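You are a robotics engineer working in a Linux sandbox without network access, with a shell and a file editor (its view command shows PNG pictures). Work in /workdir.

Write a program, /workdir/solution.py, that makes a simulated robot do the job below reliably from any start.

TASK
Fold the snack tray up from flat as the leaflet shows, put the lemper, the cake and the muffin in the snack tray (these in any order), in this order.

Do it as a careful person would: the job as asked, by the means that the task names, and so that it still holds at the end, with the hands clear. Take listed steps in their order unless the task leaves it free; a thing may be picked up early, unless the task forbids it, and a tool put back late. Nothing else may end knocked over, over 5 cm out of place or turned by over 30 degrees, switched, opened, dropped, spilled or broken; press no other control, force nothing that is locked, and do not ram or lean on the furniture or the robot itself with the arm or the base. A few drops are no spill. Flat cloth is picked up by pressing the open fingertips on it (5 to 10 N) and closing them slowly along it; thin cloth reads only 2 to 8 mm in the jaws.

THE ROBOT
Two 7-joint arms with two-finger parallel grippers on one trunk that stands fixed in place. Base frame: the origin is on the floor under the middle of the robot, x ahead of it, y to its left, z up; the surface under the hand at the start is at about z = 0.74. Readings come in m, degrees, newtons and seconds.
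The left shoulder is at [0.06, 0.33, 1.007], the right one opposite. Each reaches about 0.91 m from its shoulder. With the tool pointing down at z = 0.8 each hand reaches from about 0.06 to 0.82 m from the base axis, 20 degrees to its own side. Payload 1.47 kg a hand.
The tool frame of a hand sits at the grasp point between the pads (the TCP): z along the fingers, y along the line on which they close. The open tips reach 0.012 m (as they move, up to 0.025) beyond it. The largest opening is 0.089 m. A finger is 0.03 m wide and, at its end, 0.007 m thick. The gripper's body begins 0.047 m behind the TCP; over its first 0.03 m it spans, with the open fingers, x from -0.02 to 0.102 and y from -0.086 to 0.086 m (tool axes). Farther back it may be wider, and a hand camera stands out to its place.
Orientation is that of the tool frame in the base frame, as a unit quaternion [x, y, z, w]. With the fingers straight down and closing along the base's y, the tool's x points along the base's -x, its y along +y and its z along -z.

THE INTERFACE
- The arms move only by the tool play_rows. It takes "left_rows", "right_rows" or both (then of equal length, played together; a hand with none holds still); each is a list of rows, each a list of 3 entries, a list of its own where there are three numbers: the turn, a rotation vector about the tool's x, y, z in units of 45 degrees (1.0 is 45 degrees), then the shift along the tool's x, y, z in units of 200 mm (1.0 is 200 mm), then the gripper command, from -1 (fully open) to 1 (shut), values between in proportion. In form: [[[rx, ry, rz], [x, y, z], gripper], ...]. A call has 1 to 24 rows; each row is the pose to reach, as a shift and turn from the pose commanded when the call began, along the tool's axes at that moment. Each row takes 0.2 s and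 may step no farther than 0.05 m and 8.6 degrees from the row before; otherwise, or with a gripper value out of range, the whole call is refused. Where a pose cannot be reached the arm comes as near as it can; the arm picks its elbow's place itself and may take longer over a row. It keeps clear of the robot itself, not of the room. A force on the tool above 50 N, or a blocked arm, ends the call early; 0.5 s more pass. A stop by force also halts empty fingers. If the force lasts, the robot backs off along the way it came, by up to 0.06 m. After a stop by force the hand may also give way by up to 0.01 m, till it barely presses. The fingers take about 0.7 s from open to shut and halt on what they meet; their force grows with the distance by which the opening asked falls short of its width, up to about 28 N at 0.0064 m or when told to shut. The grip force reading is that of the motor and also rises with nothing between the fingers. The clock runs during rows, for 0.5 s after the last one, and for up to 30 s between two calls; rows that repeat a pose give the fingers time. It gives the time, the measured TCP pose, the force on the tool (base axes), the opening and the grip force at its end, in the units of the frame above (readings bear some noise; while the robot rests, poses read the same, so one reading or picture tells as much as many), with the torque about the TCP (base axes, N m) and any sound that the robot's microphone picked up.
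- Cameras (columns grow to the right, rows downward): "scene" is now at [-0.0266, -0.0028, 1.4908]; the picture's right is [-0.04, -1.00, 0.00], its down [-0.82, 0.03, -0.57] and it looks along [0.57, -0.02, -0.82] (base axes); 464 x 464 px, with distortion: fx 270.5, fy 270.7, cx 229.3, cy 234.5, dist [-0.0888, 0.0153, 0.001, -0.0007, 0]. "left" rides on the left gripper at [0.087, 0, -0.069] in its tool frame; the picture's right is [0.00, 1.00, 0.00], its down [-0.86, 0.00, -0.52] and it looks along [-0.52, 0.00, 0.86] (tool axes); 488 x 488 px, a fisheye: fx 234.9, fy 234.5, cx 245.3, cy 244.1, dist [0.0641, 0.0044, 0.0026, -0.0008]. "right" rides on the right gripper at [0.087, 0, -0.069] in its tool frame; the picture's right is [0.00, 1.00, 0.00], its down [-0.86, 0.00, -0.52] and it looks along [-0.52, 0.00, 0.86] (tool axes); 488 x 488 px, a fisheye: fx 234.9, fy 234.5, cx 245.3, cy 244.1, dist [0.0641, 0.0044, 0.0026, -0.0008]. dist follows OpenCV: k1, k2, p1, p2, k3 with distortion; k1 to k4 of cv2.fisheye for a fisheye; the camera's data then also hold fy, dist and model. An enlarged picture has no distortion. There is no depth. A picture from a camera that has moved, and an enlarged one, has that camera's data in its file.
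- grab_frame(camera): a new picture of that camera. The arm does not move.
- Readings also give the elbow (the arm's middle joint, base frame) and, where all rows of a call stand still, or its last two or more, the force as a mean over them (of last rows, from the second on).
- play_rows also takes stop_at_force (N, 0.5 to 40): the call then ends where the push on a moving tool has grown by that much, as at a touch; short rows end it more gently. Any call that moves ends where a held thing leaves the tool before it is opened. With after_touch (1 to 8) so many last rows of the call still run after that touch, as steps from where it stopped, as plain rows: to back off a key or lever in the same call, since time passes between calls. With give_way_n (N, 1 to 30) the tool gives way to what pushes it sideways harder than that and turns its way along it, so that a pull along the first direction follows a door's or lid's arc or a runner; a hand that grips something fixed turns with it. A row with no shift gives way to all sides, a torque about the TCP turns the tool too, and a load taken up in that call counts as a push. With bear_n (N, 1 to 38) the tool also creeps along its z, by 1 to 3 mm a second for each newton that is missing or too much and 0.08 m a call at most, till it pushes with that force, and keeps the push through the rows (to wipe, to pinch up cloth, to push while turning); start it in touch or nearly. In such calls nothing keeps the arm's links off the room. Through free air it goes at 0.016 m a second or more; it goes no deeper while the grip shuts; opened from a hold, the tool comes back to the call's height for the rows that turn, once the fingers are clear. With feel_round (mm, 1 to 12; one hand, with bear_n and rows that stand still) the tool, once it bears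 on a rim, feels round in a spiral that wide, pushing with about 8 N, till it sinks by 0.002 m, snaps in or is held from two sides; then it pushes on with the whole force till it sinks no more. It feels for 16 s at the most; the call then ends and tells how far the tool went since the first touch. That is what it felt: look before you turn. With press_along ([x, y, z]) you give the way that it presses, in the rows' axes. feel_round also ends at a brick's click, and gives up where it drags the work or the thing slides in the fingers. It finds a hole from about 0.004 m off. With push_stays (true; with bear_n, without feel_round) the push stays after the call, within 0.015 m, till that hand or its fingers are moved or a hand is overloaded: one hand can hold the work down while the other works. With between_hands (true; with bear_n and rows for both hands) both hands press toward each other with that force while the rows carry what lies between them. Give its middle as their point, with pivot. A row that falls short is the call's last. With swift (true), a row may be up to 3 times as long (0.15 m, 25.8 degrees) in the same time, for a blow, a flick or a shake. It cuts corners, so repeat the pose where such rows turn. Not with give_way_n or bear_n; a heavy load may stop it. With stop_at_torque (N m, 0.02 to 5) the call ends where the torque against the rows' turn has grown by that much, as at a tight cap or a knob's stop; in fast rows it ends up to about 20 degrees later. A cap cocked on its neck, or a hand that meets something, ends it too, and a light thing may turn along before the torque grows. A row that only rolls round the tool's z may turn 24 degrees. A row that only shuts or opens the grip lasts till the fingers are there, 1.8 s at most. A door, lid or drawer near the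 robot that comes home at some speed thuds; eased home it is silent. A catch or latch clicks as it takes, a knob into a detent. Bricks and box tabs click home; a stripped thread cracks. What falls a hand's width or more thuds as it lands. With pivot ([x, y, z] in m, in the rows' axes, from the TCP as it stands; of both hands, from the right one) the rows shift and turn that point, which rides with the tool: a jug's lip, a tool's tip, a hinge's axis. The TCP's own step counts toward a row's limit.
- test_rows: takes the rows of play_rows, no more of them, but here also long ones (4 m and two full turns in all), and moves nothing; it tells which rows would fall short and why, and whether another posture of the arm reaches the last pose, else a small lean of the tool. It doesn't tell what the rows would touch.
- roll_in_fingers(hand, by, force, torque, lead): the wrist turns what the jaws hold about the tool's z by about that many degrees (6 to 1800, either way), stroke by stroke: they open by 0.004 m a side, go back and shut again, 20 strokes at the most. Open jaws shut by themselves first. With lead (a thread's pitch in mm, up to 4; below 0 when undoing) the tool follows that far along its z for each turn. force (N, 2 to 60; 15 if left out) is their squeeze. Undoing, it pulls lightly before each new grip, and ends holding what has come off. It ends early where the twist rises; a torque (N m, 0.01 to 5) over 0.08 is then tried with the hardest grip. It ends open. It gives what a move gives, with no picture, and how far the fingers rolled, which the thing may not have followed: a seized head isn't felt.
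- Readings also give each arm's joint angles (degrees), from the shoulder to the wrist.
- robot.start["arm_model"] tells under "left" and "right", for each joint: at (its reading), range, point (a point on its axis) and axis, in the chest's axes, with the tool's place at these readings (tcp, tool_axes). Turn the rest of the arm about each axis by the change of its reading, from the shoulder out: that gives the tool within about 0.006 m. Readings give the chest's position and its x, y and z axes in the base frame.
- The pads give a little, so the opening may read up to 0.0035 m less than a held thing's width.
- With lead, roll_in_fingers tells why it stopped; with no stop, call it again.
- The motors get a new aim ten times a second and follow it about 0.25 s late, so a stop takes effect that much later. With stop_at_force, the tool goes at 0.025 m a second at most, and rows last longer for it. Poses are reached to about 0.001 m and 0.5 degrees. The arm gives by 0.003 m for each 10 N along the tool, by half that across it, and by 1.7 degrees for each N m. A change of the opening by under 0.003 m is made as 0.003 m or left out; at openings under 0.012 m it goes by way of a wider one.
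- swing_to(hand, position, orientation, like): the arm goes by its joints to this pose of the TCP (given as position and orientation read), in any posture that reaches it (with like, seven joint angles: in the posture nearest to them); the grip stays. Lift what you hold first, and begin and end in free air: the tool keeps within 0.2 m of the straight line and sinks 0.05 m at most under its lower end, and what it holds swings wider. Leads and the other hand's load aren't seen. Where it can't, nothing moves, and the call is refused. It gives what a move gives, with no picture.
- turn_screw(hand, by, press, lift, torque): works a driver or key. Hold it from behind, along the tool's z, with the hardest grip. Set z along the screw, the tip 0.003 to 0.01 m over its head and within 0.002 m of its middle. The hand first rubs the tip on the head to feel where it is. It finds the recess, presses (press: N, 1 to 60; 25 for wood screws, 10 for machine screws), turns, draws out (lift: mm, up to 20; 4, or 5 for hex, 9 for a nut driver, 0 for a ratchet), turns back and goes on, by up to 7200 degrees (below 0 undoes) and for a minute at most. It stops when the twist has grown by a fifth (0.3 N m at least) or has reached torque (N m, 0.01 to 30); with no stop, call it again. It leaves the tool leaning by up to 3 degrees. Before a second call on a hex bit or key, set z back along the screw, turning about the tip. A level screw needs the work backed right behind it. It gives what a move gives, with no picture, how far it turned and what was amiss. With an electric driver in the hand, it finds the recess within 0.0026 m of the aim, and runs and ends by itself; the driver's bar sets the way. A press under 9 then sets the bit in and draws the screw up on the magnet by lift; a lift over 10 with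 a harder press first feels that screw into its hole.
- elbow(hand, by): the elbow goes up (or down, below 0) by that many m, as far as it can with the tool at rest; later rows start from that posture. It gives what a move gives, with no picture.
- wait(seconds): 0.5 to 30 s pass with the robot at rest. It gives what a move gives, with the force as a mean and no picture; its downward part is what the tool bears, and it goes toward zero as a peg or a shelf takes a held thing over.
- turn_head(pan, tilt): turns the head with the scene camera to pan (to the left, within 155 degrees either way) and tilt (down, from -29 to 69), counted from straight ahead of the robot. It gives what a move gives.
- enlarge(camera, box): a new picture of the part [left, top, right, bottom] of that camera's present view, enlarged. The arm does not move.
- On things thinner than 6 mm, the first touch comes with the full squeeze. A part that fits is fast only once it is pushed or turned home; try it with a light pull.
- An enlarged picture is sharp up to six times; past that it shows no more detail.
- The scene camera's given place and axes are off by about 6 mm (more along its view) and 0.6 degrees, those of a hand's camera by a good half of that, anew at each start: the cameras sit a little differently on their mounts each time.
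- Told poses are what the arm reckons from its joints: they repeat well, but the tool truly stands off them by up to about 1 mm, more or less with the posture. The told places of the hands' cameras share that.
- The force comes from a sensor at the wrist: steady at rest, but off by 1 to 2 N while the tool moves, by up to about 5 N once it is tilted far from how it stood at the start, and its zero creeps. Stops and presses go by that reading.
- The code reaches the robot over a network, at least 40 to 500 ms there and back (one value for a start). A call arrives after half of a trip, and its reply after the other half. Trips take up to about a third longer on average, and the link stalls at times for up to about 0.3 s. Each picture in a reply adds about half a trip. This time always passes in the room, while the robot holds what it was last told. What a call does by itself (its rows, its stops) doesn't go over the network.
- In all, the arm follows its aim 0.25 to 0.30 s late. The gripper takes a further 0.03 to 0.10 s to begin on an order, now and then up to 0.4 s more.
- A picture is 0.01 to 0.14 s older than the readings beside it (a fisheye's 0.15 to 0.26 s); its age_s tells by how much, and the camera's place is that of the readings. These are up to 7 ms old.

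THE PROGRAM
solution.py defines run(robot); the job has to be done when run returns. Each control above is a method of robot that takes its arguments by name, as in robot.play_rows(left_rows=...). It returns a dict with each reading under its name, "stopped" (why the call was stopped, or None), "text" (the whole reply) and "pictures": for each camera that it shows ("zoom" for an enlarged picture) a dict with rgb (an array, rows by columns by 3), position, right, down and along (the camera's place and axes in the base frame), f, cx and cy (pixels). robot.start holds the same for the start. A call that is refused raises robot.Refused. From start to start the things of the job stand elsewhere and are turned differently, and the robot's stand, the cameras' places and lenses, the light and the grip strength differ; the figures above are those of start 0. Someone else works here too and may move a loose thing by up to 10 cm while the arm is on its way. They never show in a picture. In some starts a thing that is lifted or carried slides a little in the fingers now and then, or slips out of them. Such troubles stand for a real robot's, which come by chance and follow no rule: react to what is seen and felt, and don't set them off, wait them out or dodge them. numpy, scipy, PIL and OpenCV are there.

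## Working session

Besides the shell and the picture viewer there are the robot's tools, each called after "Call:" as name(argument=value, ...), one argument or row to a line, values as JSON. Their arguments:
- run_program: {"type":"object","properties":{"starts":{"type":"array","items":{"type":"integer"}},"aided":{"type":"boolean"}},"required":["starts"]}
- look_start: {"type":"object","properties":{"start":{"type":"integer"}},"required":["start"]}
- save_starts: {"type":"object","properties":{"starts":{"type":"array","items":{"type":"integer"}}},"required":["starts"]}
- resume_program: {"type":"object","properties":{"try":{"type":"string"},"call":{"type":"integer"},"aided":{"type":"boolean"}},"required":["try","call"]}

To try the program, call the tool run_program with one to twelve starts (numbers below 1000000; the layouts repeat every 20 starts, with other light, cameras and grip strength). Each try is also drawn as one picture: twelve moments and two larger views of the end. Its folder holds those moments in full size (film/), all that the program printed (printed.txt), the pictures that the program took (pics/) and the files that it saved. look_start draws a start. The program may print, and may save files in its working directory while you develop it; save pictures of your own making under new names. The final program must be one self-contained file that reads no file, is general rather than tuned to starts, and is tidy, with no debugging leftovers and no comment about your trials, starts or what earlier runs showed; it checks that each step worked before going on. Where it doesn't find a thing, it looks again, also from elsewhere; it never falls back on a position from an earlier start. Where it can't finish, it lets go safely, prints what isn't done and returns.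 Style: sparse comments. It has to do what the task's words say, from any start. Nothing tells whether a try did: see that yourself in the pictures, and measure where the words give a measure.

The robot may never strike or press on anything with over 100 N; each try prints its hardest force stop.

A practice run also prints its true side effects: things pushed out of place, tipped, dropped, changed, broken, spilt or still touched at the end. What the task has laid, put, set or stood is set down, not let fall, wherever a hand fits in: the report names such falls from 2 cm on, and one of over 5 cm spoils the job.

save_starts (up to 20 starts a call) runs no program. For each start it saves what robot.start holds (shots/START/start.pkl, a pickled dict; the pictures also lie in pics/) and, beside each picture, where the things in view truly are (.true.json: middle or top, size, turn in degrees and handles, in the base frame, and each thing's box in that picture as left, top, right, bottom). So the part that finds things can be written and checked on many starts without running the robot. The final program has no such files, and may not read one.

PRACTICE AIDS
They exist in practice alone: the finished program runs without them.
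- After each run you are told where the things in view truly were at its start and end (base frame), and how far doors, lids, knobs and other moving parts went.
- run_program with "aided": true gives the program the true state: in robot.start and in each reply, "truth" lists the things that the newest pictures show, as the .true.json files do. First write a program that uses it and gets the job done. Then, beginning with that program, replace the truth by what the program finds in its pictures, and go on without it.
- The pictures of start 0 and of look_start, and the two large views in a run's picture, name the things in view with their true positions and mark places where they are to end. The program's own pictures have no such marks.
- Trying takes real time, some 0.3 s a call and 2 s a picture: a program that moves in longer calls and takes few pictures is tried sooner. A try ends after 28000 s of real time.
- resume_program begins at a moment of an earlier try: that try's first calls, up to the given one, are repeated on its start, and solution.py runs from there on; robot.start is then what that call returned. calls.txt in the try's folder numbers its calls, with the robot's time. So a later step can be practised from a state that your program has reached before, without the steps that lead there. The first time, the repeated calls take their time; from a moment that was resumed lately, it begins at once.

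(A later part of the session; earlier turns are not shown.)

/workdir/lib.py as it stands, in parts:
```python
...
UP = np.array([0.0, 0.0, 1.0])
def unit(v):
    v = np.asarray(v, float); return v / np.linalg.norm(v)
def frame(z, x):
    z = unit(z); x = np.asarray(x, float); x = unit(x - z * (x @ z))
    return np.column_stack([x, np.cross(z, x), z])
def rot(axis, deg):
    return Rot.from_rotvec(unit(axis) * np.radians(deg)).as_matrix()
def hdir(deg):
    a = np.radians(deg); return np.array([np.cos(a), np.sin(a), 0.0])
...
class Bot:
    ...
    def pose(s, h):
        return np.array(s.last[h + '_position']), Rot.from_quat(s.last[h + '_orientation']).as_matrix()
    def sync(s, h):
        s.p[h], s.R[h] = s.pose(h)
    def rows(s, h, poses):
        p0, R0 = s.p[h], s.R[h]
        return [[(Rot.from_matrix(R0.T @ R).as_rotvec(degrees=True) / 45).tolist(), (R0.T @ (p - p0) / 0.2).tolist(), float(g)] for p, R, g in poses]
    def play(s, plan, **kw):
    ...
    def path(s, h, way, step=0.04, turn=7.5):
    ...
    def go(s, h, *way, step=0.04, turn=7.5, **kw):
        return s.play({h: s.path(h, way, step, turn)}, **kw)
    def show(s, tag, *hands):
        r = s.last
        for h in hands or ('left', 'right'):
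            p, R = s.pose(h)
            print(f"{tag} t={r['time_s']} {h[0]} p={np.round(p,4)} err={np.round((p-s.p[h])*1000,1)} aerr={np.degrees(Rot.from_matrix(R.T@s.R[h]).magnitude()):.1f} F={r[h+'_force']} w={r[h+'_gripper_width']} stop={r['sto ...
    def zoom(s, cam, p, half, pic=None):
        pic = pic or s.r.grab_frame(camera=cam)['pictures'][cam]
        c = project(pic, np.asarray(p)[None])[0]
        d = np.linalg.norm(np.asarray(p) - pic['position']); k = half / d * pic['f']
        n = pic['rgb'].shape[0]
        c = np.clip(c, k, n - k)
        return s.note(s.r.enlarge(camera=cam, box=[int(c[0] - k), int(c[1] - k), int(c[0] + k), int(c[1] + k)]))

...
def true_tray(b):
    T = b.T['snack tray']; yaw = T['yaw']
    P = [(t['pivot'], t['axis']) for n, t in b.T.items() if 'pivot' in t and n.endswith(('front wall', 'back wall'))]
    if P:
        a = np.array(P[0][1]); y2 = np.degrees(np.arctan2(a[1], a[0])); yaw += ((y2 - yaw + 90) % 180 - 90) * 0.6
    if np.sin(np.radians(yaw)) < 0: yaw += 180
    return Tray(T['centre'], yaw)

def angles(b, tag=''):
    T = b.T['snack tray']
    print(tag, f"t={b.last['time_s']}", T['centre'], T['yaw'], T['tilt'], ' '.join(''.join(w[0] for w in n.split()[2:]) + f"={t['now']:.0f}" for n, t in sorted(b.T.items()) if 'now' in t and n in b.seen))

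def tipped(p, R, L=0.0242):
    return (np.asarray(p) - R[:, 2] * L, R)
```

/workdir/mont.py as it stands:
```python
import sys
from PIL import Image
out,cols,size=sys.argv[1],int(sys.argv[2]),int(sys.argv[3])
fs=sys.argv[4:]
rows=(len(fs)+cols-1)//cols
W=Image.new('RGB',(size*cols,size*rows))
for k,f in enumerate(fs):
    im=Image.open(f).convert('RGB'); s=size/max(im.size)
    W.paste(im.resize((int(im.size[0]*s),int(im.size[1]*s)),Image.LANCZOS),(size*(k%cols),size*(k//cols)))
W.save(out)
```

Call:
run_program(
  starts=[18],
  aided=true,
)

```text
start 18: the program ran to its end; ended at 129 s after 33 calls; force stops 0; side effects: st box is still touched; picture: runs/004_start18/film.png
truly, at the start (base frame, m): snack tray middle [0.427, 0.116, 0.741], turned 94.0 degrees; lemper middle [0.517, -0.145, 0.766], turned -60.0 degrees; snack tray inside top [0.423, 0.115, 0.743], turned 94.0 degrees; cake middle [0.558, -0.211, 0.765], turned -145.0 degrees; muffin middle [0.599, -0.276, 0.767], turned -148.0 degrees; snack tray front wall middle [0.507, 0.121, 0.741], turned to -0.0 degrees (shut 90.0, open 0.0); snack tray back wall middle [0.347, 0.11, 0.741], turned to -0.0 degrees (shut 90.0, open 0.0); snack tray right outer wall middle [0.418, 0.238, 0.741], turned to 0.0 degrees (shut 90.0, open 0.0); snack tray right front ear middle [0.498, 0.24, 0.741], turned to 0.0 degrees (shut 90.0, open 0.0); snack tray right wall top middle [0.416, 0.265, 0.741], turned to -0.0 degrees (shut 90.0, open 0.0); snack tray right back ear middle [0.339, 0.229, 0.741], turned to -0.0 degrees (shut 90.0, open 0.0); snack tray left outer wall middle [0.436, -0.007, 0.741], turned to 0.0 degrees (shut 90.0, open 0.0); snack tray left front ear middle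 [0.514, 0.002, 0.741], turned to -0.0 degrees (shut 90.0, open 0.0); snack tray right inner wall middle [0.414, 0.292, 0.741], turned to -0.0 degrees (shut 90.0, open 0.0); snack tray left back ear middle [0.356, -0.009, 0.741], turned to 0.0 degrees (shut 90.0, open 0.0); snack tray left wall top middle [0.438, -0.034, 0.741], turned to -0.0 degrees (shut 90.0, open 0.0)
truly, at the end (base frame, m): snack tray middle [0.428, 0.116, 0.741], turned 94.0 degrees; lemper middle [0.517, -0.145, 0.766], turned -60.0 degrees; snack tray inside top [0.424, 0.115, 0.743], turned 94.0 degrees; cake middle [0.558, -0.211, 0.765], turned -145.0 degrees; muffin middle [0.599, -0.276, 0.767], turned -148.0 degrees; snack tray right outer wall middle [0.419, 0.238, 0.742], turned to 0.0 degrees (shut 90.0, open 0.0); snack tray right front ear middle [0.498, 0.241, 0.742], turned to 0.0 degrees (shut 90.0, open 0.0); snack tray right wall top middle [0.417, 0.265, 0.742], turned to -0.0 degrees (shut 90.0, open 0.0); snack tray back wall middle [0.348, 0.11, 0.741], turned to -0.0 degrees (shut 90.0, open 0.0); snack tray left back ear middle [0.358, -0.009, 0.742], turned to 0.0 degrees (shut 90.0, open 0.0); snack tray right inner wall middle [0.415, 0.292, 0.742], turned to -0.0 degrees (shut 90.0, open 0.0); snack tray front wall middle [0.509, 0.122, 0.741], turned to -0.0 degrees (shut 90.0, open 0.0); snack tray right back ear middle [0.34, 0.229, 0.742], turned to 0.0 degrees (shut 90.0, open 0.0); snack tray left outer wall middle [0.438, -0.006, 0.741], turned to -0.0 degrees (shut 90.0, open 0.0); snack tray left wall top middle [0.44, -0.034, 0.741], turned to -0.0 degrees (shut 90.0, open 0.0); snack tray left inner wall middle [0.442, -0.06, 0.741], turned to 0.0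 degrees (shut 90.0, open 0.0)
truly, parts that move: snack tray front wall turns from 90 (shut) to 0 (open) degrees: -0 at the start, -0 to -0 on the way, -0 at the end; snack tray back wall turns from 90 (shut) to 0 (open) degrees: -0 at the start, -0 to -0 on the way, -0 at the end; snack tray right outer wall turns from 90 (shut) to 0 (open) degrees: 0 at the start, 0 to 0 on the way, 0 at the end; snack tray right front ear turns from 90 (shut) to 0 (open) degrees: 0 at the start, 0 to 0 on the way, 0 at the end; snack tray right wall top turns from 90 (shut) to 0 (open) degrees: -0 at the start, -0 to -0 on the way, -0 at the end; snack tray right back ear turns from 90 (shut) to 0 (open) degrees: -0 at the start, -0 to -0 on the way, 0 at the end; snack tray left outer wall turns from 90 (shut) to 0 (open) degrees: 0 at the start, 0 to 0 on the way, -0 at the end; snack tray left front ear turns from 90 (shut) to 0 (open) degrees: -0 at the start, -0 to -0 on the way, 0 at the end
] aerr=0.1 F=[0.2, -0.2, -0.1] w=0.0 stop=None
 t=23.0 [0.428, 0.116, 0.741] 94.0 0 bw=-0 fw=0 lbe=0 liw=-0 low=0 lwt=-0 rbe=0 rfe=0 riw=-0 row=0 rwt=-0
   released t=24.0 [0.428, 0.116, 0.741] 94.0 0 bw=-0 fw=0 lbe=0 liw=-0 low=0 lwt=-0 rbe=0 rfe=0 riw=-0 row=0 rwt=-0
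   5s t=29.5 [0.428, 0.116, 0.741] 94.0 0 bw=-0 fw=0 lbe=0 liw=-0 low=0 lwt=-0 rbe=0 rfe=0 riw=-0 row=0 rwt=-0
push 0.0665 t=31.3 r p=[0.3647 0.0516 0.7884] err=[-0.2  0.1 -0.8] aerr=0.2 F=[-0.1, -0.1, 0.0] w=0.0 stop=None
 t=31.3 [0.428, 0.116, 0.741] 94.0 0 bw=-0 fw=0 lbe=0 liw=-0 low=0 lwt=-0 rbe=0 rfe=0 riw=-0 row=0 rwt=-0
   released t=32.5 [0.428, 0.116, 0.741] 94.0 0 bw=-0 fw=0 lbe=0 liw=-0 low=0 lwt=-0 rbe=0 rfe=0 riw=-0 row=0 rwt=-0
   5s t=38.0 [0.428, 0.116, 0.741] 94.0 0 bw=-0 fw=0 lbe=0 liw=-0 low=0 lwt=-0 rbe=0 rfe=0 riw=-0 row=0 rwt=-0
push 0.055 t=40.2 r p=[0.3682 0.0515 0.7925] err=[-8.1 -0.8 -1.7] aerr=0.1 F=[0.0, -0.1, -0.3] w=0.0 stop=None
 t=40.2 [0.428, 0.116, 0.741] 94.0 0 bw=-0 fw=0 lbe=0 liw=-0 low=0 lwt=-0 rbe=0 rfe=0 riw=-0 row=0 rwt=-0
   released t=41.6 [0.428, 0.116, 0.741] 94.0 0 bw=-0 fw=0 lbe=0 liw=-0 low=0 lwt=-0 rbe=0 rfe=0 riw=-0 row=0 rwt=-0
   5s t=47.2 [0.428, 0.116, 0.741] 94.0 0 bw=-0 fw=0 lbe=0 liw=-0 low=0 lwt=-0 rbe=0 rfe=0 riw=-0 row=0 rwt=-0
push 0.04 t=49.7 r p=[0.3711 0.051  0.7874] err=[-20.2  -2.4  -1.8] aerr=0.6 F=[0.0, -0.3, 0.0] w=0.0 stop=None
 t=49.7 [0.428, 0.116, 0.741] 94.0 0 bw=-0 fw=0 lbe=0 liw=-0 low=0 lwt=-0 rbe=0 rfe=0 riw=-0 row=0 rwt=-0
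   released t=51.5 [0.428, 0.116, 0.741] 94.0 0 bw=-0 fw=0 lbe=0 liw=-0 low=0 lwt=-0 rbe=0 rfe=0 riw=-0 row=0 rwt=-0
   5s t=57.1 [0.428, 0.116, 0.741] 94.0 0 bw=-0 fw=0 lbe=0 liw=-0 low=0 lwt=-0 rbe=0 rfe=0 riw=-0 row=0 rwt=-0
push 0.03 t=60.3 r p=[0.3728 0.0511 0.7787] err=[-28.5  -3.   -0.5] aerr=0.5 F=[0.0, 0.1, -0.2] w=0.0 stop=None
 t=60.3 [0.428, 0.116, 0.741] 94.0 0 bw=0 fw=0 lbe=0 liw=-0 low=0 lwt=-0 rbe=0 rfe=0 riw=-0 row=0 rwt=-0
   released t=62.2 [0.428, 0.116, 0.741] 94.0 0 bw=0 fw=0 lbe=0 liw=-0 low=0 lwt=-0 rbe=0 rfe=0 riw=-0 row=0 rwt=-0
   5s t=67.8 [0.428, 0.116, 0.741] 94.0 0 bw=-0 fw=0 lbe=0 liw=-0 low=0 lwt=-0 rbe=0 rfe=0 riw=-0 row=0 rwt=-0
   30s t=98.3 [0.428, 0.116, 0.741] 94.0 0 bw=-0 fw=-0 lbe=0 liw=-0 low=0 lwt=-0 rbe=0 rfe=0 riw=-0 row=0 rwt=-0
   30s t=128.9 [0.428, 0.116, 0.741] 94.0 0 bw=-0 fw=-0 lbe=0 liw=0 low=-0 lwt=-0 rbe=0 rfe=0 riw=-0 row=0 rwt=-0
pic t=128.9 [0.428, 0.116, 0.741] 94.0 0 bw=-0 fw=-0 lbe=0 liw=0 low=-0 lwt=-0 rbe=0 rfe=0 riw=-0 row=0 rwt=-0
```

```bash
cd /workdir; R=runs/004_start18; head -22 $R/printed.txt | cut -c1-170;  python3 mont.py v/a.png 2 500 $R/pics/*zoom.png
```

```text
start t=0.0 [0.427, 0.116, 0.741] 94.0 0 bw=-0 fw=-0 lbe=0 lfe=-0 low=0 lwt=-0 rbe=-0 rfe=0 riw=-0 row=0 rwt=-0
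touch t=4.1 l p=[0.4417 0.1994 0.7662] err=[0. 0. 0.] aerr=0.0 F=[-0.3, -0.1, 0.7] w=0.0 stop=stopped in row 7 (left hand): the force on the tool changed by as much as wa
press t=4.9 l p=[0.4418 0.1996 0.7657] err=[0.1 0.2 2.5] aerr=0.1 F=[-2.2, 0.3, 7.3] w=0.0 stop=None
w t=9.0 r p=[0.3062 0.0469 0.7739] err=[-0.3 -0.5 -0.3] aerr=0.3 F=[0.0, -0.3, -0.3] w=0.0 stop=None
table t=11.1 r p=[0.3064 0.0471 0.7646] err=[0. 0. 0.] aerr=0.0 F=[0.0, -0.1, 0.3] w=0.0 stop=stopped in row 7 (right hand): the force on the tool changed by as much as w
edge t=16.1 l p=[0.4418 0.1997 0.7663] err=[0.1 0.3 3.1] aerr=0.1 F=[-0.1, 0.1, 0.8] w=0.0 stop=stopped in row 18 (right hand): the force on the tool changed by as much a
edge t=16.1 r p=[0.3229 0.0489 0.7662] err=[0. 0. 0.] aerr=0.0 F=[-0.5, -0.7, 2.7] w=0.0 stop=stopped in row 18 (right hand): the force on the tool changed by as much as 
edge v 0.10852968464605836
arc 5 t=17.1 r p=[0.3233 0.0489 0.7687] err=[-0.8 -0.1 -1.7] aerr=0.1 F=[0.0, 0.2, -0.2] w=0.0 stop=None
 t=17.1 [0.428, 0.116, 0.742] 94.0 0 bw=-0 fw=0 lbe=0 liw=-0 low=0 lwt=-0 rbe=0 rfe=0 riw=-0 row=0 rwt=-0
arc 10 t=18.1 r p=[0.3243 0.0488 0.7731] err=[-0.3 -0.2 -1.4] aerr=0.1 F=[0.2, 0.3, -0.2] w=0.0 stop=None
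 t=18.1 [0.428, 0.116, 0.742] 94.0 0 bw=-0 fw=0 lbe=0 liw=-0 low=0 lwt=-0 rbe=0 rfe=0 riw=-0 row=0 rwt=-0
arc 20 t=19.3 r p=[0.3262 0.0484 0.7806] err=[-0.6 -0.8 -0.6] aerr=0.1 F=[0.0, 0.0, -0.2] w=0.0 stop=None
 t=19.3 [0.428, 0.116, 0.742] 94.0 0 bw=-0 fw=0 lbe=0 liw=-0 low=0 lwt=-0 rbe=0 rfe=0 riw=-0 row=0 rwt=-0
arc 30 t=20.3 r p=[0.3296 0.0493 0.7804] err=[-0.7 -0.1 -0.8] aerr=0.1 F=[0.1, 0.0, -0.5] w=0.0 stop=None
 t=20.3 [0.428, 0.116, 0.742] 94.0 0 bw=-0 fw=0 lbe=0 liw=-0 low=0 lwt=-0 rbe=0 rfe=0 riw=-0 row=0 rwt=-0
arc 45 t=21.4 r p=[0.3376 0.0491 0.7796] err=[-0.3 -0.9 -1.6] aerr=0.1 F=[0.1, 0.1, 0.0] w=0.0 stop=None
 t=21.4 [0.428, 0.116, 0.742] 94.0 0 bw=-0 fw=0 lbe=0 liw=-0 low=0 lwt=-0 rbe=0 rfe=0 riw=-0 row=0 rwt=-0
pic t=21.4 [0.428, 0.116, 0.742] 94.0 0 bw=-0 fw=0 lbe=0 liw=-0 low=0 lwt=-0 rbe=0 rfe=0 riw=-0 row=0 rwt=-0
push 0.078 t=23.0 r p=[0.353  0.0506 0.7878] err=[-0.4 -0.1 -1.4] aerr=0.1 F=[0.2, -0.2, -0.1] w=0.0 stop=None
 t=23.0 [0.428, 0.116, 0.741] 94.0 0 bw=-0 fw=0 lbe=0 liw=-0 low=0 lwt=-0 rbe=0 rfe=0 riw=-0 row=0 rwt=-0
   released t=24.0 [0.428, 0.116, 0.741] 94.0 0 bw=-0 fw=0 lbe=0 liw=-0 low=0 lwt=-0 rbe=0 rfe=0 riw=-0 row=0 rwt=-0
```

View /workdir/v/a.png

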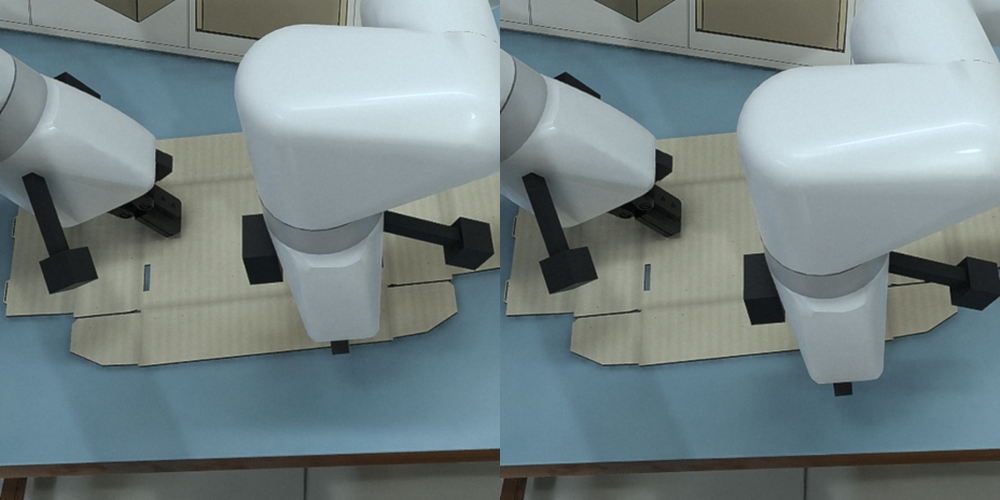

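```bash
cd /workdir; cat > e.py <<'EOF'
def run(robot):
    b = Bot(robot)
    def probe(tag, RL, RR):
        pL = np.array([0.45,0.16,0.85]); pR = np.array([0.45,-0.10,0.85])
        b.play({'left': b.path('left',[(*tipped(pL,RL),1.0)]), 'right': b.path('right',[(*tipped(pR,RR),1.0)])})
        way = b.path('right',[tipped(pL-[0,0.02,0],RR)],step=0.01)
        rep = robot.test_rows(right_rows=b.rows('right',way))
        print(tag, rep['text'][:420])
        rep = b.play({'right':way})
        p,R=b.pose('right'); q,Q=b.pose('left')
        print('   got', np.round((q+Q[:,2]*0.0242)-(p+R[:,2]*0.0242),4), round(np.degrees(Rot.from_matrix(R.T@RR).magnitude()),1), rep['stopped'], [l for l in rep['text'].split('\n') if ':' not in l[:22]][:2], rep['right_force'])
        b.sync('right'); b.go('right', tipped(pR,RR))
    X=np.array([1.,0,0]); Y=np.array([0,1.,0])
    for tl,tr in ((0,0),(30,0),(30,30)):
        probe(f'side {tl} {tr}', rot(X,-tl)@frame(-UP,-X), rot(X,tr)@frame(-UP,-X))
    for tl,tr in ((0,0),(20,0),(20,20),(45,0),(45,45)):
        probe(f'back {tl} {tr}', rot(X,-tl)@frame(-UP,Y), rot(X,tr)@frame(-UP,-Y))
EOF
cat lib.py e.py > solution.py
```

```text
(no output)
```

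Call:
run_program(
  starts=[18],
)

```text
start 18: the program ran to its end; ended at 53 s after 32 calls; force stops 2, the hardest at 58 N; side effects: none; picture: runs/005_start18/film.png
truly, at the start (base frame, m): snack tray middle [0.427, 0.116, 0.741], turned 94.0 degrees; lemper middle [0.517, -0.145, 0.766], turned -60.0 degrees; snack tray inside top [0.423, 0.115, 0.743], turned 94.0 degrees; cake middle [0.558, -0.211, 0.765], turned -145.0 degrees; muffin middle [0.599, -0.276, 0.767], turned -148.0 degrees; snack tray front wall middle [0.507, 0.121, 0.741], turned to -0.0 degrees (shut 90.0, open 0.0); snack tray back wall middle [0.347, 0.11, 0.741], turned to -0.0 degrees (shut 90.0, open 0.0); snack tray right outer wall middle [0.418, 0.238, 0.741], turned to 0.0 degrees (shut 90.0, open 0.0); snack tray right front ear middle [0.498, 0.24, 0.741], turned to 0.0 degrees (shut 90.0, open 0.0); snack tray right wall top middle [0.416, 0.265, 0.741], turned to -0.0 degrees (shut 90.0, open 0.0); snack tray right back ear middle [0.339, 0.229, 0.741], turned to -0.0 degrees (shut 90.0, open 0.0); snack tray left outer wall middle [0.436, -0.007, 0.741], turned to 0.0 degrees (shut 90.0, open 0.0); snack tray left front ear middle [0.514, 0.002, 0.741], turned to -0.0 degrees (shut 90.0, open 0.0); snack tray right inner wall middle [0.414, 0.292, 0.741], turned to -0.0 degrees (shut 90.0, open 0.0); snack tray left back ear middle [0.356, -0.009, 0.741], turned to 0.0 degrees (shut 90.0, open 0.0); snack tray left wall top middle [0.438, -0.034, 0.741], turned to -0.0 degrees (shut 90.0, open 0.0)
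truly, at the end (base frame, m): snack tray middle [0.427, 0.116, 0.741], turned 94.0 degrees; lemper middle [0.517, -0.145, 0.766], turned -60.0 degrees; snack tray inside top [0.423, 0.115, 0.743], turned 94.0 degrees; cake middle [0.558, -0.211, 0.765], turned -145.0 degrees; muffin middle [0.599, -0.276, 0.767], turned -148.0 degrees; snack tray right front ear middle [0.498, 0.24, 0.741], turned to 0.0 degrees (shut 90.0, open 0.0); snack tray right outer wall middle [0.418, 0.238, 0.741], turned to 0.0 degrees (shut 90.0, open 0.0); snack tray right wall top middle [0.416, 0.265, 0.741], turned to -0.0 degrees (shut 90.0, open 0.0); snack tray front wall middle [0.507, 0.121, 0.741], turned to -0.0 degrees (shut 90.0, open 0.0); snack tray right inner wall middle [0.414, 0.292, 0.741], turned to -0.0 degrees (shut 90.0, open 0.0); tray leaflet middle [0.723, 0.221, 0.873], turned -103.0 degrees; snack tray right back ear middle [0.339, 0.229, 0.741], turned to -0.0 degrees (shut 90.0, open 0.0); snack tray back wall middle [0.347, 0.11, 0.741], turned to -0.0 degrees (shut 90.0, open 0.0); snack tray left front ear middle [0.514, 0.002, 0.741], turned to -0.0 degrees (shut 90.0, open 0.0); snack tray left outer wall middle [0.436, -0.007, 0.741], turned to 0.0 degrees (shut 90.0, open 0.0); snack tray left wall top middle [0.438, -0.034, 0.741], turned to -0.0 degrees (shut 90.0, open 0.0)
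truly, parts that move: snack tray front wall turns from 90 (shut) to 0 (open) degrees: -0 at the start, -0 to -0 on the way, -0 at the end; snack tray back wall turns from 90 (shut) to 0 (open) degrees: -0 at the start, -0 to -0 on the way, -0 at the end; snack tray right outer wall turns from 90 (shut) to 0 (open) degrees: 0 at the start, 0 to 0 on the way, 0 at the end; snack tray right front ear turns from 90 (shut) to 0 (open) degrees: 0 at the start, 0 to 0 on the way, 0 at the end; snack tray right wall top turns from 90 (shut) to 0 (open) degrees: -0 at the start, -0 to -0 on the way, -0 at the end; snack tray right back ear turns from 90 (shut) to 0 (open) degrees: -0 at the start, -0 to -0 on the way, -0 at the end; snack tray left outer wall turns from 90 (shut) to 0 (open) degrees: 0 at the start, 0 to 0 on the way, 0 at the end; snack tray left front ear turns from 90 (shut) to 0 (open) degrees: -0 at the start, -0 to -0 on the way, -0 at the end
.0, 0.0]"] [-0.6, -14.7, 0.3]
back 20 0 right hand would fall short: row 2, 3, 4, 5, 6, 7, 8, 9, 10, 11, 12, 13, 14, 15, 16, 17, 18, 19, 20, 21, 22, 23, 24 (row 2: joint 1, 7 at its end (1 is at the shoulder); short by 0.011 m and 0.0 degrees; no clear posture reaches the last pose from here)
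   got [-0.0348  0.0784 -0.0132] 14.1 None ['right hand out of reach, approached as far as the arm can: row 2 (row 2: joint 1, 7 at its end (1 is at the shoulder); short by 0.011 m and 0.0 degrees)', "right joints allow a turn about the tool's z of: [350.0, 0.0]"] [-0.5, -13.6, 1.4]
back 20 20 right hand would fall short: row 12, 13, 14, 15, 16, 17, 18, 19, 20, 21, 22, 23, 24 (row 12: the arm would meet the other arm; short by 0.004 m and 0.0 degrees; no clear posture reaches the last pose from here)
   got [-0.0458  0.0123 -0.014 ] 16.4 stopped in row 13 (left hand): the force on the tool passed its limit at 51 N (the readings are from after the stop) (hand on the other arm); the commanded pose is now the measured one ['right hand out of reach, approached as far as the arm can: row 12 (row 12: the arm would meet the other arm; short by 0.004 m and 0.0 degrees)', "right joints allow a turn about the tool's z of: [350.0, 0.0]"] [0.2, 0.6, 0.3]
back 45 0 right hand would fall short: row 2, 3, 4, 5, 6, 7, 8, 9, 10, 11, 12, 13, 14, 15, 16, 17, 18, 19, 20, 21, 22, 23, 24 (row 2: joint 7 at its end (1 is at the shoulder); short by 0.011 m and 0.0 degrees; no clear posture reaches the last pose from here)
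   got [-0.049   0.013  -0.0168] 30.9 None ['right hand out of reach, approached as far as the arm can: row 2 (row 2: joint 7 at its end (1 is at the shoulder); short by 0.011 m and 0.0 degrees)', "right joints allow a turn about the tool's z of: [350.0, 0.0]"] [0.0, 0.4, 0.0]
back 45 45 right hand would fall short: row 16, 17, 18, 19, 20, 21, 22, 23, 24 (row 16: joint 1 at its end (1 is at the shoulder); short by 0.006 m and 0.0 degrees; no clear posture reaches the last pose from here)
   got [-0.0682 -0.0538 -0.045 ] 31.5 stopped in row 15 (left hand): the force on the tool passed its limit at 58 N (the readings are from after the stop) (hand on the other arm); the commanded pose is now the measured one ["right joints allow a turn about the tool's z of: [350.0, 0.0]", 'stopped in row 15 (left hand): the force on the tool passed its limit at 58 N (the readings are from after the stop) (hand on the other arm); the commanded pose is now the measured one'] [0.9, -0.2, -0.2]
```

```bash
cd /workdir; R=runs/005_start18; head -8 $R/printed.txt | sed 's/row [0-9, ]* (/(/g' | cut -c1-420
```

```text
side 0 0 right hand would fall short: (row 19: the arm would meet the other arm; short by 0.01 m and 0.0 degrees; no clear posture reaches the last pose from here; it does with the tool turned by [21.0, 21.0, 0.0] degrees about the base axes)
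   got [-0.0012  0.1017  0.0004] 1.0 None ['right hand out of reach, approached as far as the arm can: (row 19: the arm would meet the other arm; short by 0.01 m and 0.0 degrees)', "right joints allow a turn about the tool's z of: [160.0, -30.0]"] [-3.0, -19.1, 1.0]
side 30 0 every row is in reach
   got [ 0.0034  0.0546 -0.0001] 2.4 None ["right joints allow a turn about the tool's z of: [340.0, -30.0]"] [-5.7, -44.7, 6.3]
side 30 30 every row is in reach
   got [ 0.0094  0.0234 -0.0024] 0.5 None ["right joints allow a turn about the tool's z of: [290.0, -80.0]"] [-3.6, -31.0, 7.1]
back 0 0 right hand would fall short: (row 19: joint 1, 7 at its end (1 is at the shoulder); short by 0.011 m and 1.0 degrees; no clear posture reaches the last pose from here; it does with the tool turned by [13.0, 8.0, -1.0] degrees about the base axes)
   got [-0.0345  0.081  -0.0124] 14.3 None ['right hand out of reach, approached as far as the arm can: (row 19: joint 1, 7 at its end (1 is at the shoulder); short by 0.011 m and 1.0 degrees)', "right joints allow a turn about the tool's z of: [350.0, 0.0]"] [-0.6, -14.7, 0.3]
```

```bash
cd /workdir; cat >> lib.py <<'EOF'

class Kin:
    def __init__(s, start, h):
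        m = start['arm_model'][h]; c = np.array(start['chest position']); A = np.array(start['chest axes']).T
        s.at = np.array(m['at']); s.lim = np.array(m['range'])
        s.pt = np.array(m['point']) @ A.T + c; s.ax = np.array([unit(A @ a) for a in m['axis']])
        s.tcp = A @ m['tcp'] + c; s.R0 = Rot.from_matrix(A @ np.array(m['tool_axes']).T).as_matrix()
    def fk(s, q):
        Rs = Rot.from_rotvec(s.ax * np.radians(np.asarray(q) - s.at)[:, None]).as_matrix()
        R, t = np.eye(3), np.zeros(3); P, A = [], []
        for Ri, pt, ax in zip(Rs, s.pt, s.ax):
            P.append(R @ pt + t); A.append(R @ ax)
            t = R @ (pt - Ri @ pt) + t; R = R @ Ri
        return R @ s.tcp + t, R @ s.R0, np.array(P), np.array(A)
    def ik(s, p, R, q, pull=0.3, n=60):
        q = np.array(q, float)
        for i in range(n):
            pp, RR, P, A = s.fk(q)
            e = np.r_[p - pp, 0.3 * Rot.from_matrix(R @ RR.T).as_rotvec()]
            J = np.vstack([np.cross(A, pp - P).T, 0.3 * A.T])
            Ji = J.T @ np.linalg.inv(J @ J.T + 1e-4 * np.eye(6))
            want = np.zeros(7); want[2] = -np.radians(q[2]); want[4] = -0.3 * np.radians(q[4])
            dq = Ji @ e + (np.eye(7) - Ji @ J) @ want * (pull if i < n - 10 else 0)
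            dq *= min(1, 0.3 / (np.abs(dq).max() + 1e-9))
            q += np.degrees(dq)
            q[:6] = np.clip(q[:6], s.lim[:6, 0], s.lim[:6, 1]); q[6] = (q[6] + 180) % 360 - 180
        return q, np.linalg.norm(e)
    def posture(s, p, R):
        sh = s.pt[0]; q = np.array([0, 10, 0, 120, 0, 60, 0.0])
        pp = s.fk(q)[0]
        q[0] = s.ax[0][2] * np.degrees(np.arctan2(*(p - sh)[1::-1]) - np.arctan2(*(pp - sh)[1::-1]))
        return s.ik(p, R, q)
EOF
cat > t.py <<'EOF'
exec(open('lib.py').read())
import pickle
np.set_printoptions(suppress=True, precision=3, linewidth=200)
st=pickle.load(open('shots/18/start.pkl','rb'))
for h in ('left','right'):
    K=Kin(st,h)
    p,R,P,A=K.fk(np.zeros(7)); print(h,p,'\n',P,'\n',A,'\n',R)
    for pos in ([0.45,0.15,0.77],[0.35,0.05,0.77],[0.55,0.3,0.77]):
        for hd in (0,90,180,-90):
            q,e=K.posture(np.array(pos),frame(-UP,hdir(hd))); print(pos,hd,np.round(q),round(e,4))
EOF
python3 t.py
```

```text
left [-0.041  0.33   1.889] 
 [[ 0.06   0.33   1.007]
 [ 0.06   0.33   1.007]
 [ 0.06   0.33   1.3  ]
 [ 0.112  0.33   1.3  ]
 [ 0.035  0.33   1.642]
 [ 0.035  0.33   1.642]
 [-0.041  0.33   1.739]] 
 [[ 0.  0. -1.]
 [-0.  1.  0.]
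 [ 0.  0. -1.]
 [-0.  1. -0.]
 [ 0.  0. -1.]
 [-0.  1. -0.]
 [ 0. -0. -1.]] 
 [[-1.  0. -0.]
 [-0. -1.  0.]
 [-0.  0.  1.]]
[0.45, 0.15, 0.77] 0 [ 25.  14.  -0. 137.   0.  29.  25.] 0.0
[0.45, 0.15, 0.77] 90 [ 25.  14.  -0. 137.   0.  29. 115.] 0.0
[0.45, 0.15, 0.77] 180 [  25.   14.    0.  137.   -0.   29. -155.] 0.0
[0.45, 0.15, 0.77] -90 [ 25.  14.   0. 137.  -0.  29. -65.] 0.0
[0.35, 0.05, 0.77] 0 [ 44.  10.  -0. 143.   0.  27.  44.] 0.0
[0.35, 0.05, 0.77] 90 [ 44.  10.  -0. 143.   0.  27. 134.] 0.0
[0.35, 0.05, 0.77] 180 [  44.   10.    0.  143.   -0.   27. -136.] 0.0
[0.35, 0.05, 0.77] -90 [ 44.  10.   0. 143.  -0.  27. -46.] 0.0
[0.55, 0.3, 0.77] 0 [  4.  22.  -0. 124.   0.  34.   4.] 0.0
[0.55, 0.3, 0.77] 90 [  4.  22.  -0. 124.   0.  34.  93.] 0.0
[0.55, 0.3, 0.77] 180 [   3.   22.    0.  124.   -0.   34. -176.] 0.0
[0.55, 0.3, 0.77] -90 [  4.  22.   0. 124.  -0.  34. -86.] 0.0
right [-0.041 -0.33   1.889] 
 [[ 0.06  -0.33   1.007]
 [ 0.06  -0.33   1.007]
 [ 0.06  -0.33   1.3  ]
 [ 0.113 -0.33   1.3  ]
 [ 0.035 -0.33   1.643]
 [ 0.035 -0.33   1.643]
 [-0.041 -0.33   1.74 ]] 
 [[ 0.  0.  1.]
 [-0.  1.  0.]
 [ 0.  0.  1.]
 [-0.  1. -0.]
 [ 0.  0.  1.]
 [-0.  1.  0.]
 [ 0. -0.  1.]] 
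 [[-1.  0.  0.]
 [-0. -1. -0.]
 [ 0. -0.  1.]]
[0.45, 0.15, 0.77] 0 [51. 42. -0. 90.  0. 48. 51.] 0.0
[0.45, 0.15, 0.77] 90 [ 51.  42.   0.  90.  -0.  48. -39.] 0.0
[0.45, 0.15, 0.77] 180 [  51.   42.    0.   90.   -0.   48. -129.] 0.0
[0.45, 0.15, 0.77] -90 [ 51.  42.  -0.  90.   0.  48. 141.] 0.0
[0.35, 0.05, 0.77] 0 [ 53.  20.  -0. 127.   0.  33.  53.] 0.0
[0.35, 0.05, 0.77] 90 [ 53.  20.   0. 127.   0.  33. -37.] 0.0
[0.35, 0.05, 0.77] 180 [  53.   20.    0.  127.   -0.   33. -127.] 0.0
[0.35, 0.05, 0.77] -90 [ 53.  20.  -0. 127.   0.  33. 143.] 0.0
[0.55, 0.3, 0.77] 0 [52. 83. -0. 17.  0. 78. 52.] 0.0676
[0.55, 0.3, 0.77] 90 [ 52.  83.   0.  17.  -0.  78. -38.] 0.0675
[0.55, 0.3, 0.77] 180 [  52.   71.    0.   38.   -0.   67. -128.] 0.0618
[0.55, 0.3, 0.77] -90 [ 52.  85.  -1.  12.   1.  80. 142.] 0.0662
```

```bash
cd /workdir; cat >> lib.py <<'EOF'

def travel(b, h, p, R, g=None, lift=None):
    K = Kin(b.r.start, h); q0 = np.array(b.last[h + '_joint angles']); q1, e = K.posture(np.asarray(p), R)
    if e > 0.002: print('travel: unreachable', h, np.round(p, 3), round(e, 3))
    p0 = b.p[h]; n = int(max(np.abs(q1 - q0).max() / 6, np.linalg.norm(p - p0) / 0.04)) + 1
    way = []
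    if lift is not None and p0[2] < lift: p0 = np.r_[p0[:2], lift]; way.append((p0, None))
    p1 = np.r_[p[:2], max(p[2], lift or 0)]
    for k in range(1, n):
        way.append((p0 + (p1 - p0) * k / n, K.fk(q0 + (q1 - q0) * k / n)[1], g))
    way += [(p1, R, g)] + ([(p, R, g)] if p1[2] > p[2] else [])
    rep = b.go(h, *way, turn=8.4, step=0.048)
    dq = np.abs(np.array(rep[h + '_joint angles']) - q1).max()
    if dq > 25: print('posture', h, rep[h + '_joint angles'], np.round(q1))
    return rep

def hold(b, h, tip, R, force=15, g=1.0, L=0.0242, lift=0.87):
    travel(b, h, *tipped(tip + UP * 0.012, R, L), g, lift)
    b.go(h, tipped(tip - UP * 0.006, R, L), step=0.003, stop_at_force=3)
    b.play({h: [(b.p[h], b.R[h], g)] * 6}, bear_n=force, press_along=(R.T @ -UP).tolist(), push_stays=True)

def lean(R, toward, deg):
    return rot(np.cross(UP, toward), deg) @ R
EOF
cat > e.py <<'EOF'
np.set_printoptions(suppress=True, precision=4, linewidth=200)
def run(robot):
    b = Bot(robot); T = true_tray(b); angles(b,'start')
    RH = lean(frame(-UP, T.v), T.u, 30)
    hold(b,'left',T(0.07,-0.02,0.003),RH); b.show('hold','left')
    def attempt(tag, RW, off, g=1.0, L=0.0242):
        # off: contact point in the tool frame
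        at = lambda v,z: (T(-0.06,v,z) - RW@np.array(off), RW, g)
        travel(b,'right',*at(0.115,0.01), lift=0.80)
        b.go('right', at(0.115,-0.005), step=0.003, stop_at_force=2)
        z0=(b.p['right']+RW@np.array(off))[2]-0.74
        b.play({'right':b.path('right',[at(0.110,z0-0.0003)])+b.path('right',[at(0.110,z0-0.0003)])})
        b.go('right', at(0.098,z0-0.0003), step=0.001, stop_at_force=4)
        v0=(b.p['right']+RW@np.array(off)-T.c)@T.v
        print(tag,'z0',round(z0,4),'v0',round(v0,4), b.last['right_force'], b.last['left_force'], b.last['stopped'] is not None)
        b.go('right', at(v0-0.001,z0), at(v0-0.0015,z0+0.004), at(v0-0.003,z0+0.010), step=0.001); b.show('  up','right'); angles(b,'  ')
        b.go('right', at(0.12,z0+0.01), step=0.01); angles(b,'  off')
    F=frame(-UP,-T.u)
    s=np.sign(F[:,1]@T.v)
    attempt('outer0', F, [0,-s*0.007,0.0242])
    attempt('outer15', lean(F,T.v,15), [0,-s*0.007,0.0242])
    attempt('pad', lean(F,T.v,8), [0,s*0.0445,0.0122], g=-1.0)
    attempt('side', frame(-UP,T.v), [-0.015,0,0.0242])
    b.zoom('scene', T(0,0,0), 0.2)
EOF
cat lib.py e.py > solution.py
```

```text
(no output)
```

Call:
run_program(
  starts=[18],
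  aided=true,
)

```text
start 18: the program ran to its end; ended at 78 s after 33 calls; force stops 0; side effects: st box is still touched; picture: runs/006_start18/film.png
truly, at the start (base frame, m): snack tray middle [0.427, 0.116, 0.741], turned 94.0 degrees; lemper middle [0.517, -0.145, 0.766], turned -60.0 degrees; snack tray inside top [0.423, 0.115, 0.743], turned 94.0 degrees; cake middle [0.558, -0.211, 0.765], turned -145.0 degrees; muffin middle [0.599, -0.276, 0.767], turned -148.0 degrees; snack tray front wall middle [0.507, 0.121, 0.741], turned to -0.0 degrees (shut 90.0, open 0.0); snack tray back wall middle [0.347, 0.11, 0.741], turned to -0.0 degrees (shut 90.0, open 0.0); snack tray right outer wall middle [0.418, 0.238, 0.741], turned to 0.0 degrees (shut 90.0, open 0.0); snack tray right front ear middle [0.498, 0.24, 0.741], turned to 0.0 degrees (shut 90.0, open 0.0); snack tray right wall top middle [0.416, 0.265, 0.741], turned to -0.0 degrees (shut 90.0, open 0.0); snack tray right back ear middle [0.339, 0.229, 0.741], turned to -0.0 degrees (shut 90.0, open 0.0); snack tray left outer wall middle [0.436, -0.007, 0.741], turned to 0.0 degrees (shut 90.0, open 0.0); snack tray left front ear middle [0.514, 0.002, 0.741], turned to -0.0 degrees (shut 90.0, open 0.0); snack tray right inner wall middle [0.414, 0.292, 0.741], turned to -0.0 degrees (shut 90.0, open 0.0); snack tray left back ear middle [0.356, -0.009, 0.741], turned to 0.0 degrees (shut 90.0, open 0.0); snack tray left wall top middle [0.438, -0.034, 0.741], turned to -0.0 degrees (shut 90.0, open 0.0)
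truly, at the end (base frame, m): snack tray middle [0.429, 0.115, 0.741], turned 94.0 degrees; lemper middle [0.517, -0.145, 0.766], turned -60.0 degrees; snack tray inside top [0.425, 0.115, 0.743], turned 94.0 degrees; cake middle [0.558, -0.211, 0.765], turned -145.0 degrees; muffin middle [0.599, -0.276, 0.767], turned -148.0 degrees; snack tray right outer wall middle [0.42, 0.238, 0.742], turned to 0.0 degrees (shut 90.0, open 0.0); snack tray right front ear middle [0.499, 0.24, 0.742], turned to 0.0 degrees (shut 90.0, open 0.0); snack tray right wall top middle [0.418, 0.265, 0.742], turned to -0.0 degrees (shut 90.0, open 0.0); snack tray back wall middle [0.348, 0.109, 0.742], turned to 1.1 degrees (shut 90.0, open 0.0); snack tray left back ear middle [0.359, -0.01, 0.742], turned to 0.0 degrees (shut 90.0, open 0.0); snack tray right inner wall middle [0.416, 0.292, 0.742], turned to -0.0 degrees (shut 90.0, open 0.0); snack tray front wall middle [0.509, 0.121, 0.742], turned to 0.0 degrees (shut 90.0, open 0.0); snack tray right back ear middle [0.341, 0.229, 0.742], turned to 0.0 degrees (shut 90.0, open 0.0); snack tray left outer wall middle [0.438, -0.007, 0.742], turned to 0.0 degrees (shut 90.0, open 0.0); snack tray left wall top middle [0.44, -0.034, 0.742], turned to -0.0 degrees (shut 90.0, open 0.0); snack tray left inner wall middle [0.442, -0.061, 0.742], turned to -0.0 degrees (shut 90.0, open 0.0)
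truly, parts that move: snack tray front wall turns from 90 (shut) to 0 (open) degrees: -0 at the start, -0 to -0 on the way, 0 at the end; snack tray back wall turns from 90 (shut) to 0 (open) degrees: -0 at the start, -0 to 1.1 on the way, 1.1 at the end; snack tray right outer wall turns from 90 (shut) to 0 (open) degrees: 0 at the start, 0 to 0 on the way, 0 at the end; snack tray right front ear turns from 90 (shut) to 0 (open) degrees: 0 at the start, 0 to 0 on the way, 0 at the end; snack tray right wall top turns from 90 (shut) to 0 (open) degrees: -0 at the start, -0 to -0 on the way, -0 at the end; snack tray right back ear turns from 90 (shut) to 0 (open) degrees: -0 at the start, -0 to -0 on the way, 0 at the end; snack tray left outer wall turns from 90 (shut) to 0 (open) degrees: 0 at the start, 0 to 0 on the way, 0 at the end; snack tray left front ear turns from 90 (shut) to 0 (open) degrees: -0 at the start, -0 to -0 on the way, 0 at the end
start t=0.0 [0.427, 0.116, 0.741] 94.0 0 bw=-0 fw=-0 lbe=0 lfe=-0 low=0 lwt=-0 rbe=-0 rfe=0 riw=-0 row=0 rwt=-0
hold t=15.4 l p=[0.442  0.1993 0.7652] err=[0. 0. 0.] aerr=0.0 F=[-4.3, 1.3, 14.7] w=0.0 stop=None
outer0 z0 0.0003 v0 0.1056 [0.2, 0.0, -0.4] [-4.1, 1.1, 14.6] True
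  up t=34.0 r p=[0.3222 0.0496 0.7741] err=[ 0.3  1.1 -0.4] aerr=0.4 F=[-0.1, -0.1, -0.4] w=0.0 stop=None
   t=34.0 [0.428, 0.115, 0.741] 94.0 0 bw=0 fw=0 lbe=0 liw=-0 low=0 lwt=-0 rbe=0 rfe=0 riw=-0 row=0 rwt=-0
  off t=35.0 [0.428, 0.115, 0.741] 94.0 0 bw=0 fw=0 lbe=0 liw=-0 low=0 lwt=-0 rbe=0 rfe=0 riw=-0 row=0 rwt=-0
outer15 z0 0.0032 v0 0.1045 [0.1, 0.4, 0.0] [-3.8, 1.1, 14.4] True
  up t=45.0 r p=[0.3169 0.0481 0.7738] err=[-0.1 -0.1 -1. ] aerr=0.3 F=[0.3, 0.3, -0.2] w=0.0 stop=None
   t=45.0 [0.428, 0.115, 0.741] 94.0 0 bw=0 fw=0 lbe=0 liw=-0 low=0 lwt=-0 rbe=0 rfe=0 riw=-0 row=0 rwt=-0
  off t=46.0 [0.428, 0.115, 0.741] 94.0 0 bw=0 fw=0 lbe=0 liw=-0 low=0 lwt=-0 rbe=0 rfe=0 riw=-0 row=0 rwt=-0
pad z0 0.0009 v0 0.1033 [0.3, 0.2, 0.1] [-2.9, 0.9, 14.3] True
  up t=56.4 r p=[0.3731 0.0521 0.7681] err=[-0.3 -0.  -1.1] aerr=0.3 F=[0.3, 0.4, -0.1] w=0.0889 stop=None
   t=56.4 [0.429, 0.115, 0.741] 94.0 0 bw=1 fw=0 lbe=0 liw=-0 low=0 lwt=-0 rbe=0 rfe=0 riw=-0 row=0 rwt=-0
  off t=57.4 [0.429, 0.115, 0.741] 94.0 0 bw=1 fw=0 lbe=0 liw=-0 low=0 lwt=-0 rbe=0 rfe=0 riw=-0 row=0 rwt=-0
posture right [20.1, 20.0, 36.2, 132.6, -22.1, 33.0, -110.2] [  57.   16.    0.  133.   -0.   31. -127.]
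side z0 0.0004 v0 0.1036 [0.2, -0.2, -0.3] [-2.9, 1.2, 16.1] True
  up t=76.6 r p=[0.316  0.0487 0.7742] err=[ 0.1  0.6 -0.4] aerr=0.5 F=[-0.2, -0.2, -0.4] w=0.0 stop=None
   t=76.6 [0.429, 0.115, 0.741] 94.0 0 bw=1 fw=0 lbe=0 liw=-0 low=0 lwt=-0 rbe=0 rfe=0 riw=-0 row=0 rwt=-0
  off t=77.6 [0.429, 0.115, 0.741] 94.0 0 bw=1 fw=0 lbe=0 liw=-0 low=0 lwt=-0 rbe=0 rfe=0 riw=-0 row=0 rwt=-0
```

```bash
cd /workdir; cat > e.py <<'EOF'
np.set_printoptions(suppress=True, precision=4, linewidth=200)
def run(robot):
    b = Bot(robot); T = true_tray(b); angles(b,'start')
    RH = lean(frame(-UP, T.v), T.u, 30)
    hold(b,'left',T(0.05,-0.02,0.003),RH,20); b.show('hold','left'); angles(b)
    def attempt(tag, RW, off, g=1.0, L=0.0242, N=5):
        off=np.array(off)
        at = lambda v,z: (T(-0.06,v,z) - RW@off, RW, g)
        cur = lambda: ((b.p['right']+RW@off-T.c)@T.v, (b.p['right']+RW@off-T.c)[2])
        travel(b,'right',*at(0.110,0.01), lift=0.80)
        b.go('right', at(0.110,-0.005), step=0.003, stop_at_force=2)
        z0=cur()[1]
        pa=(RW.T@-T.v).tolist()
        b.play({'right':[at(0.110,z0)]*8}, bear_n=N, press_along=pa)
        print(tag,'z0',round(z0,4),np.round(cur(),4), b.last['right_force'], b.last['left_force'], b.last['stopped'])
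        v0,z0=cur()
        b.play({'right':[at(v0,z0)]*4+b.path('right',[at(v0,z0+0.01)],step=0.001)}, bear_n=N, press_along=pa)
        print('   ',np.round(cur(),4), b.last['right_force'], b.last['left_force'], b.last['stopped']); angles(b,'  ')
        b.go('right', at(0.12,z0+0.01), step=0.01); angles(b,'  off')
    F=frame(-UP,-T.u)
    s=np.sign(F[:,1]@T.v)
    attempt('outer0', F, [0,-s*0.007,0.0242])
    attempt('pad', lean(F,T.v,8), [0,s*0.0445,0.0122], g=-1.0)
    attempt('side', frame(-UP,T.v), [-0.015,0,0.0242])
EOF
cat lib.py e.py > solution.py
```

```text
(no output)
```

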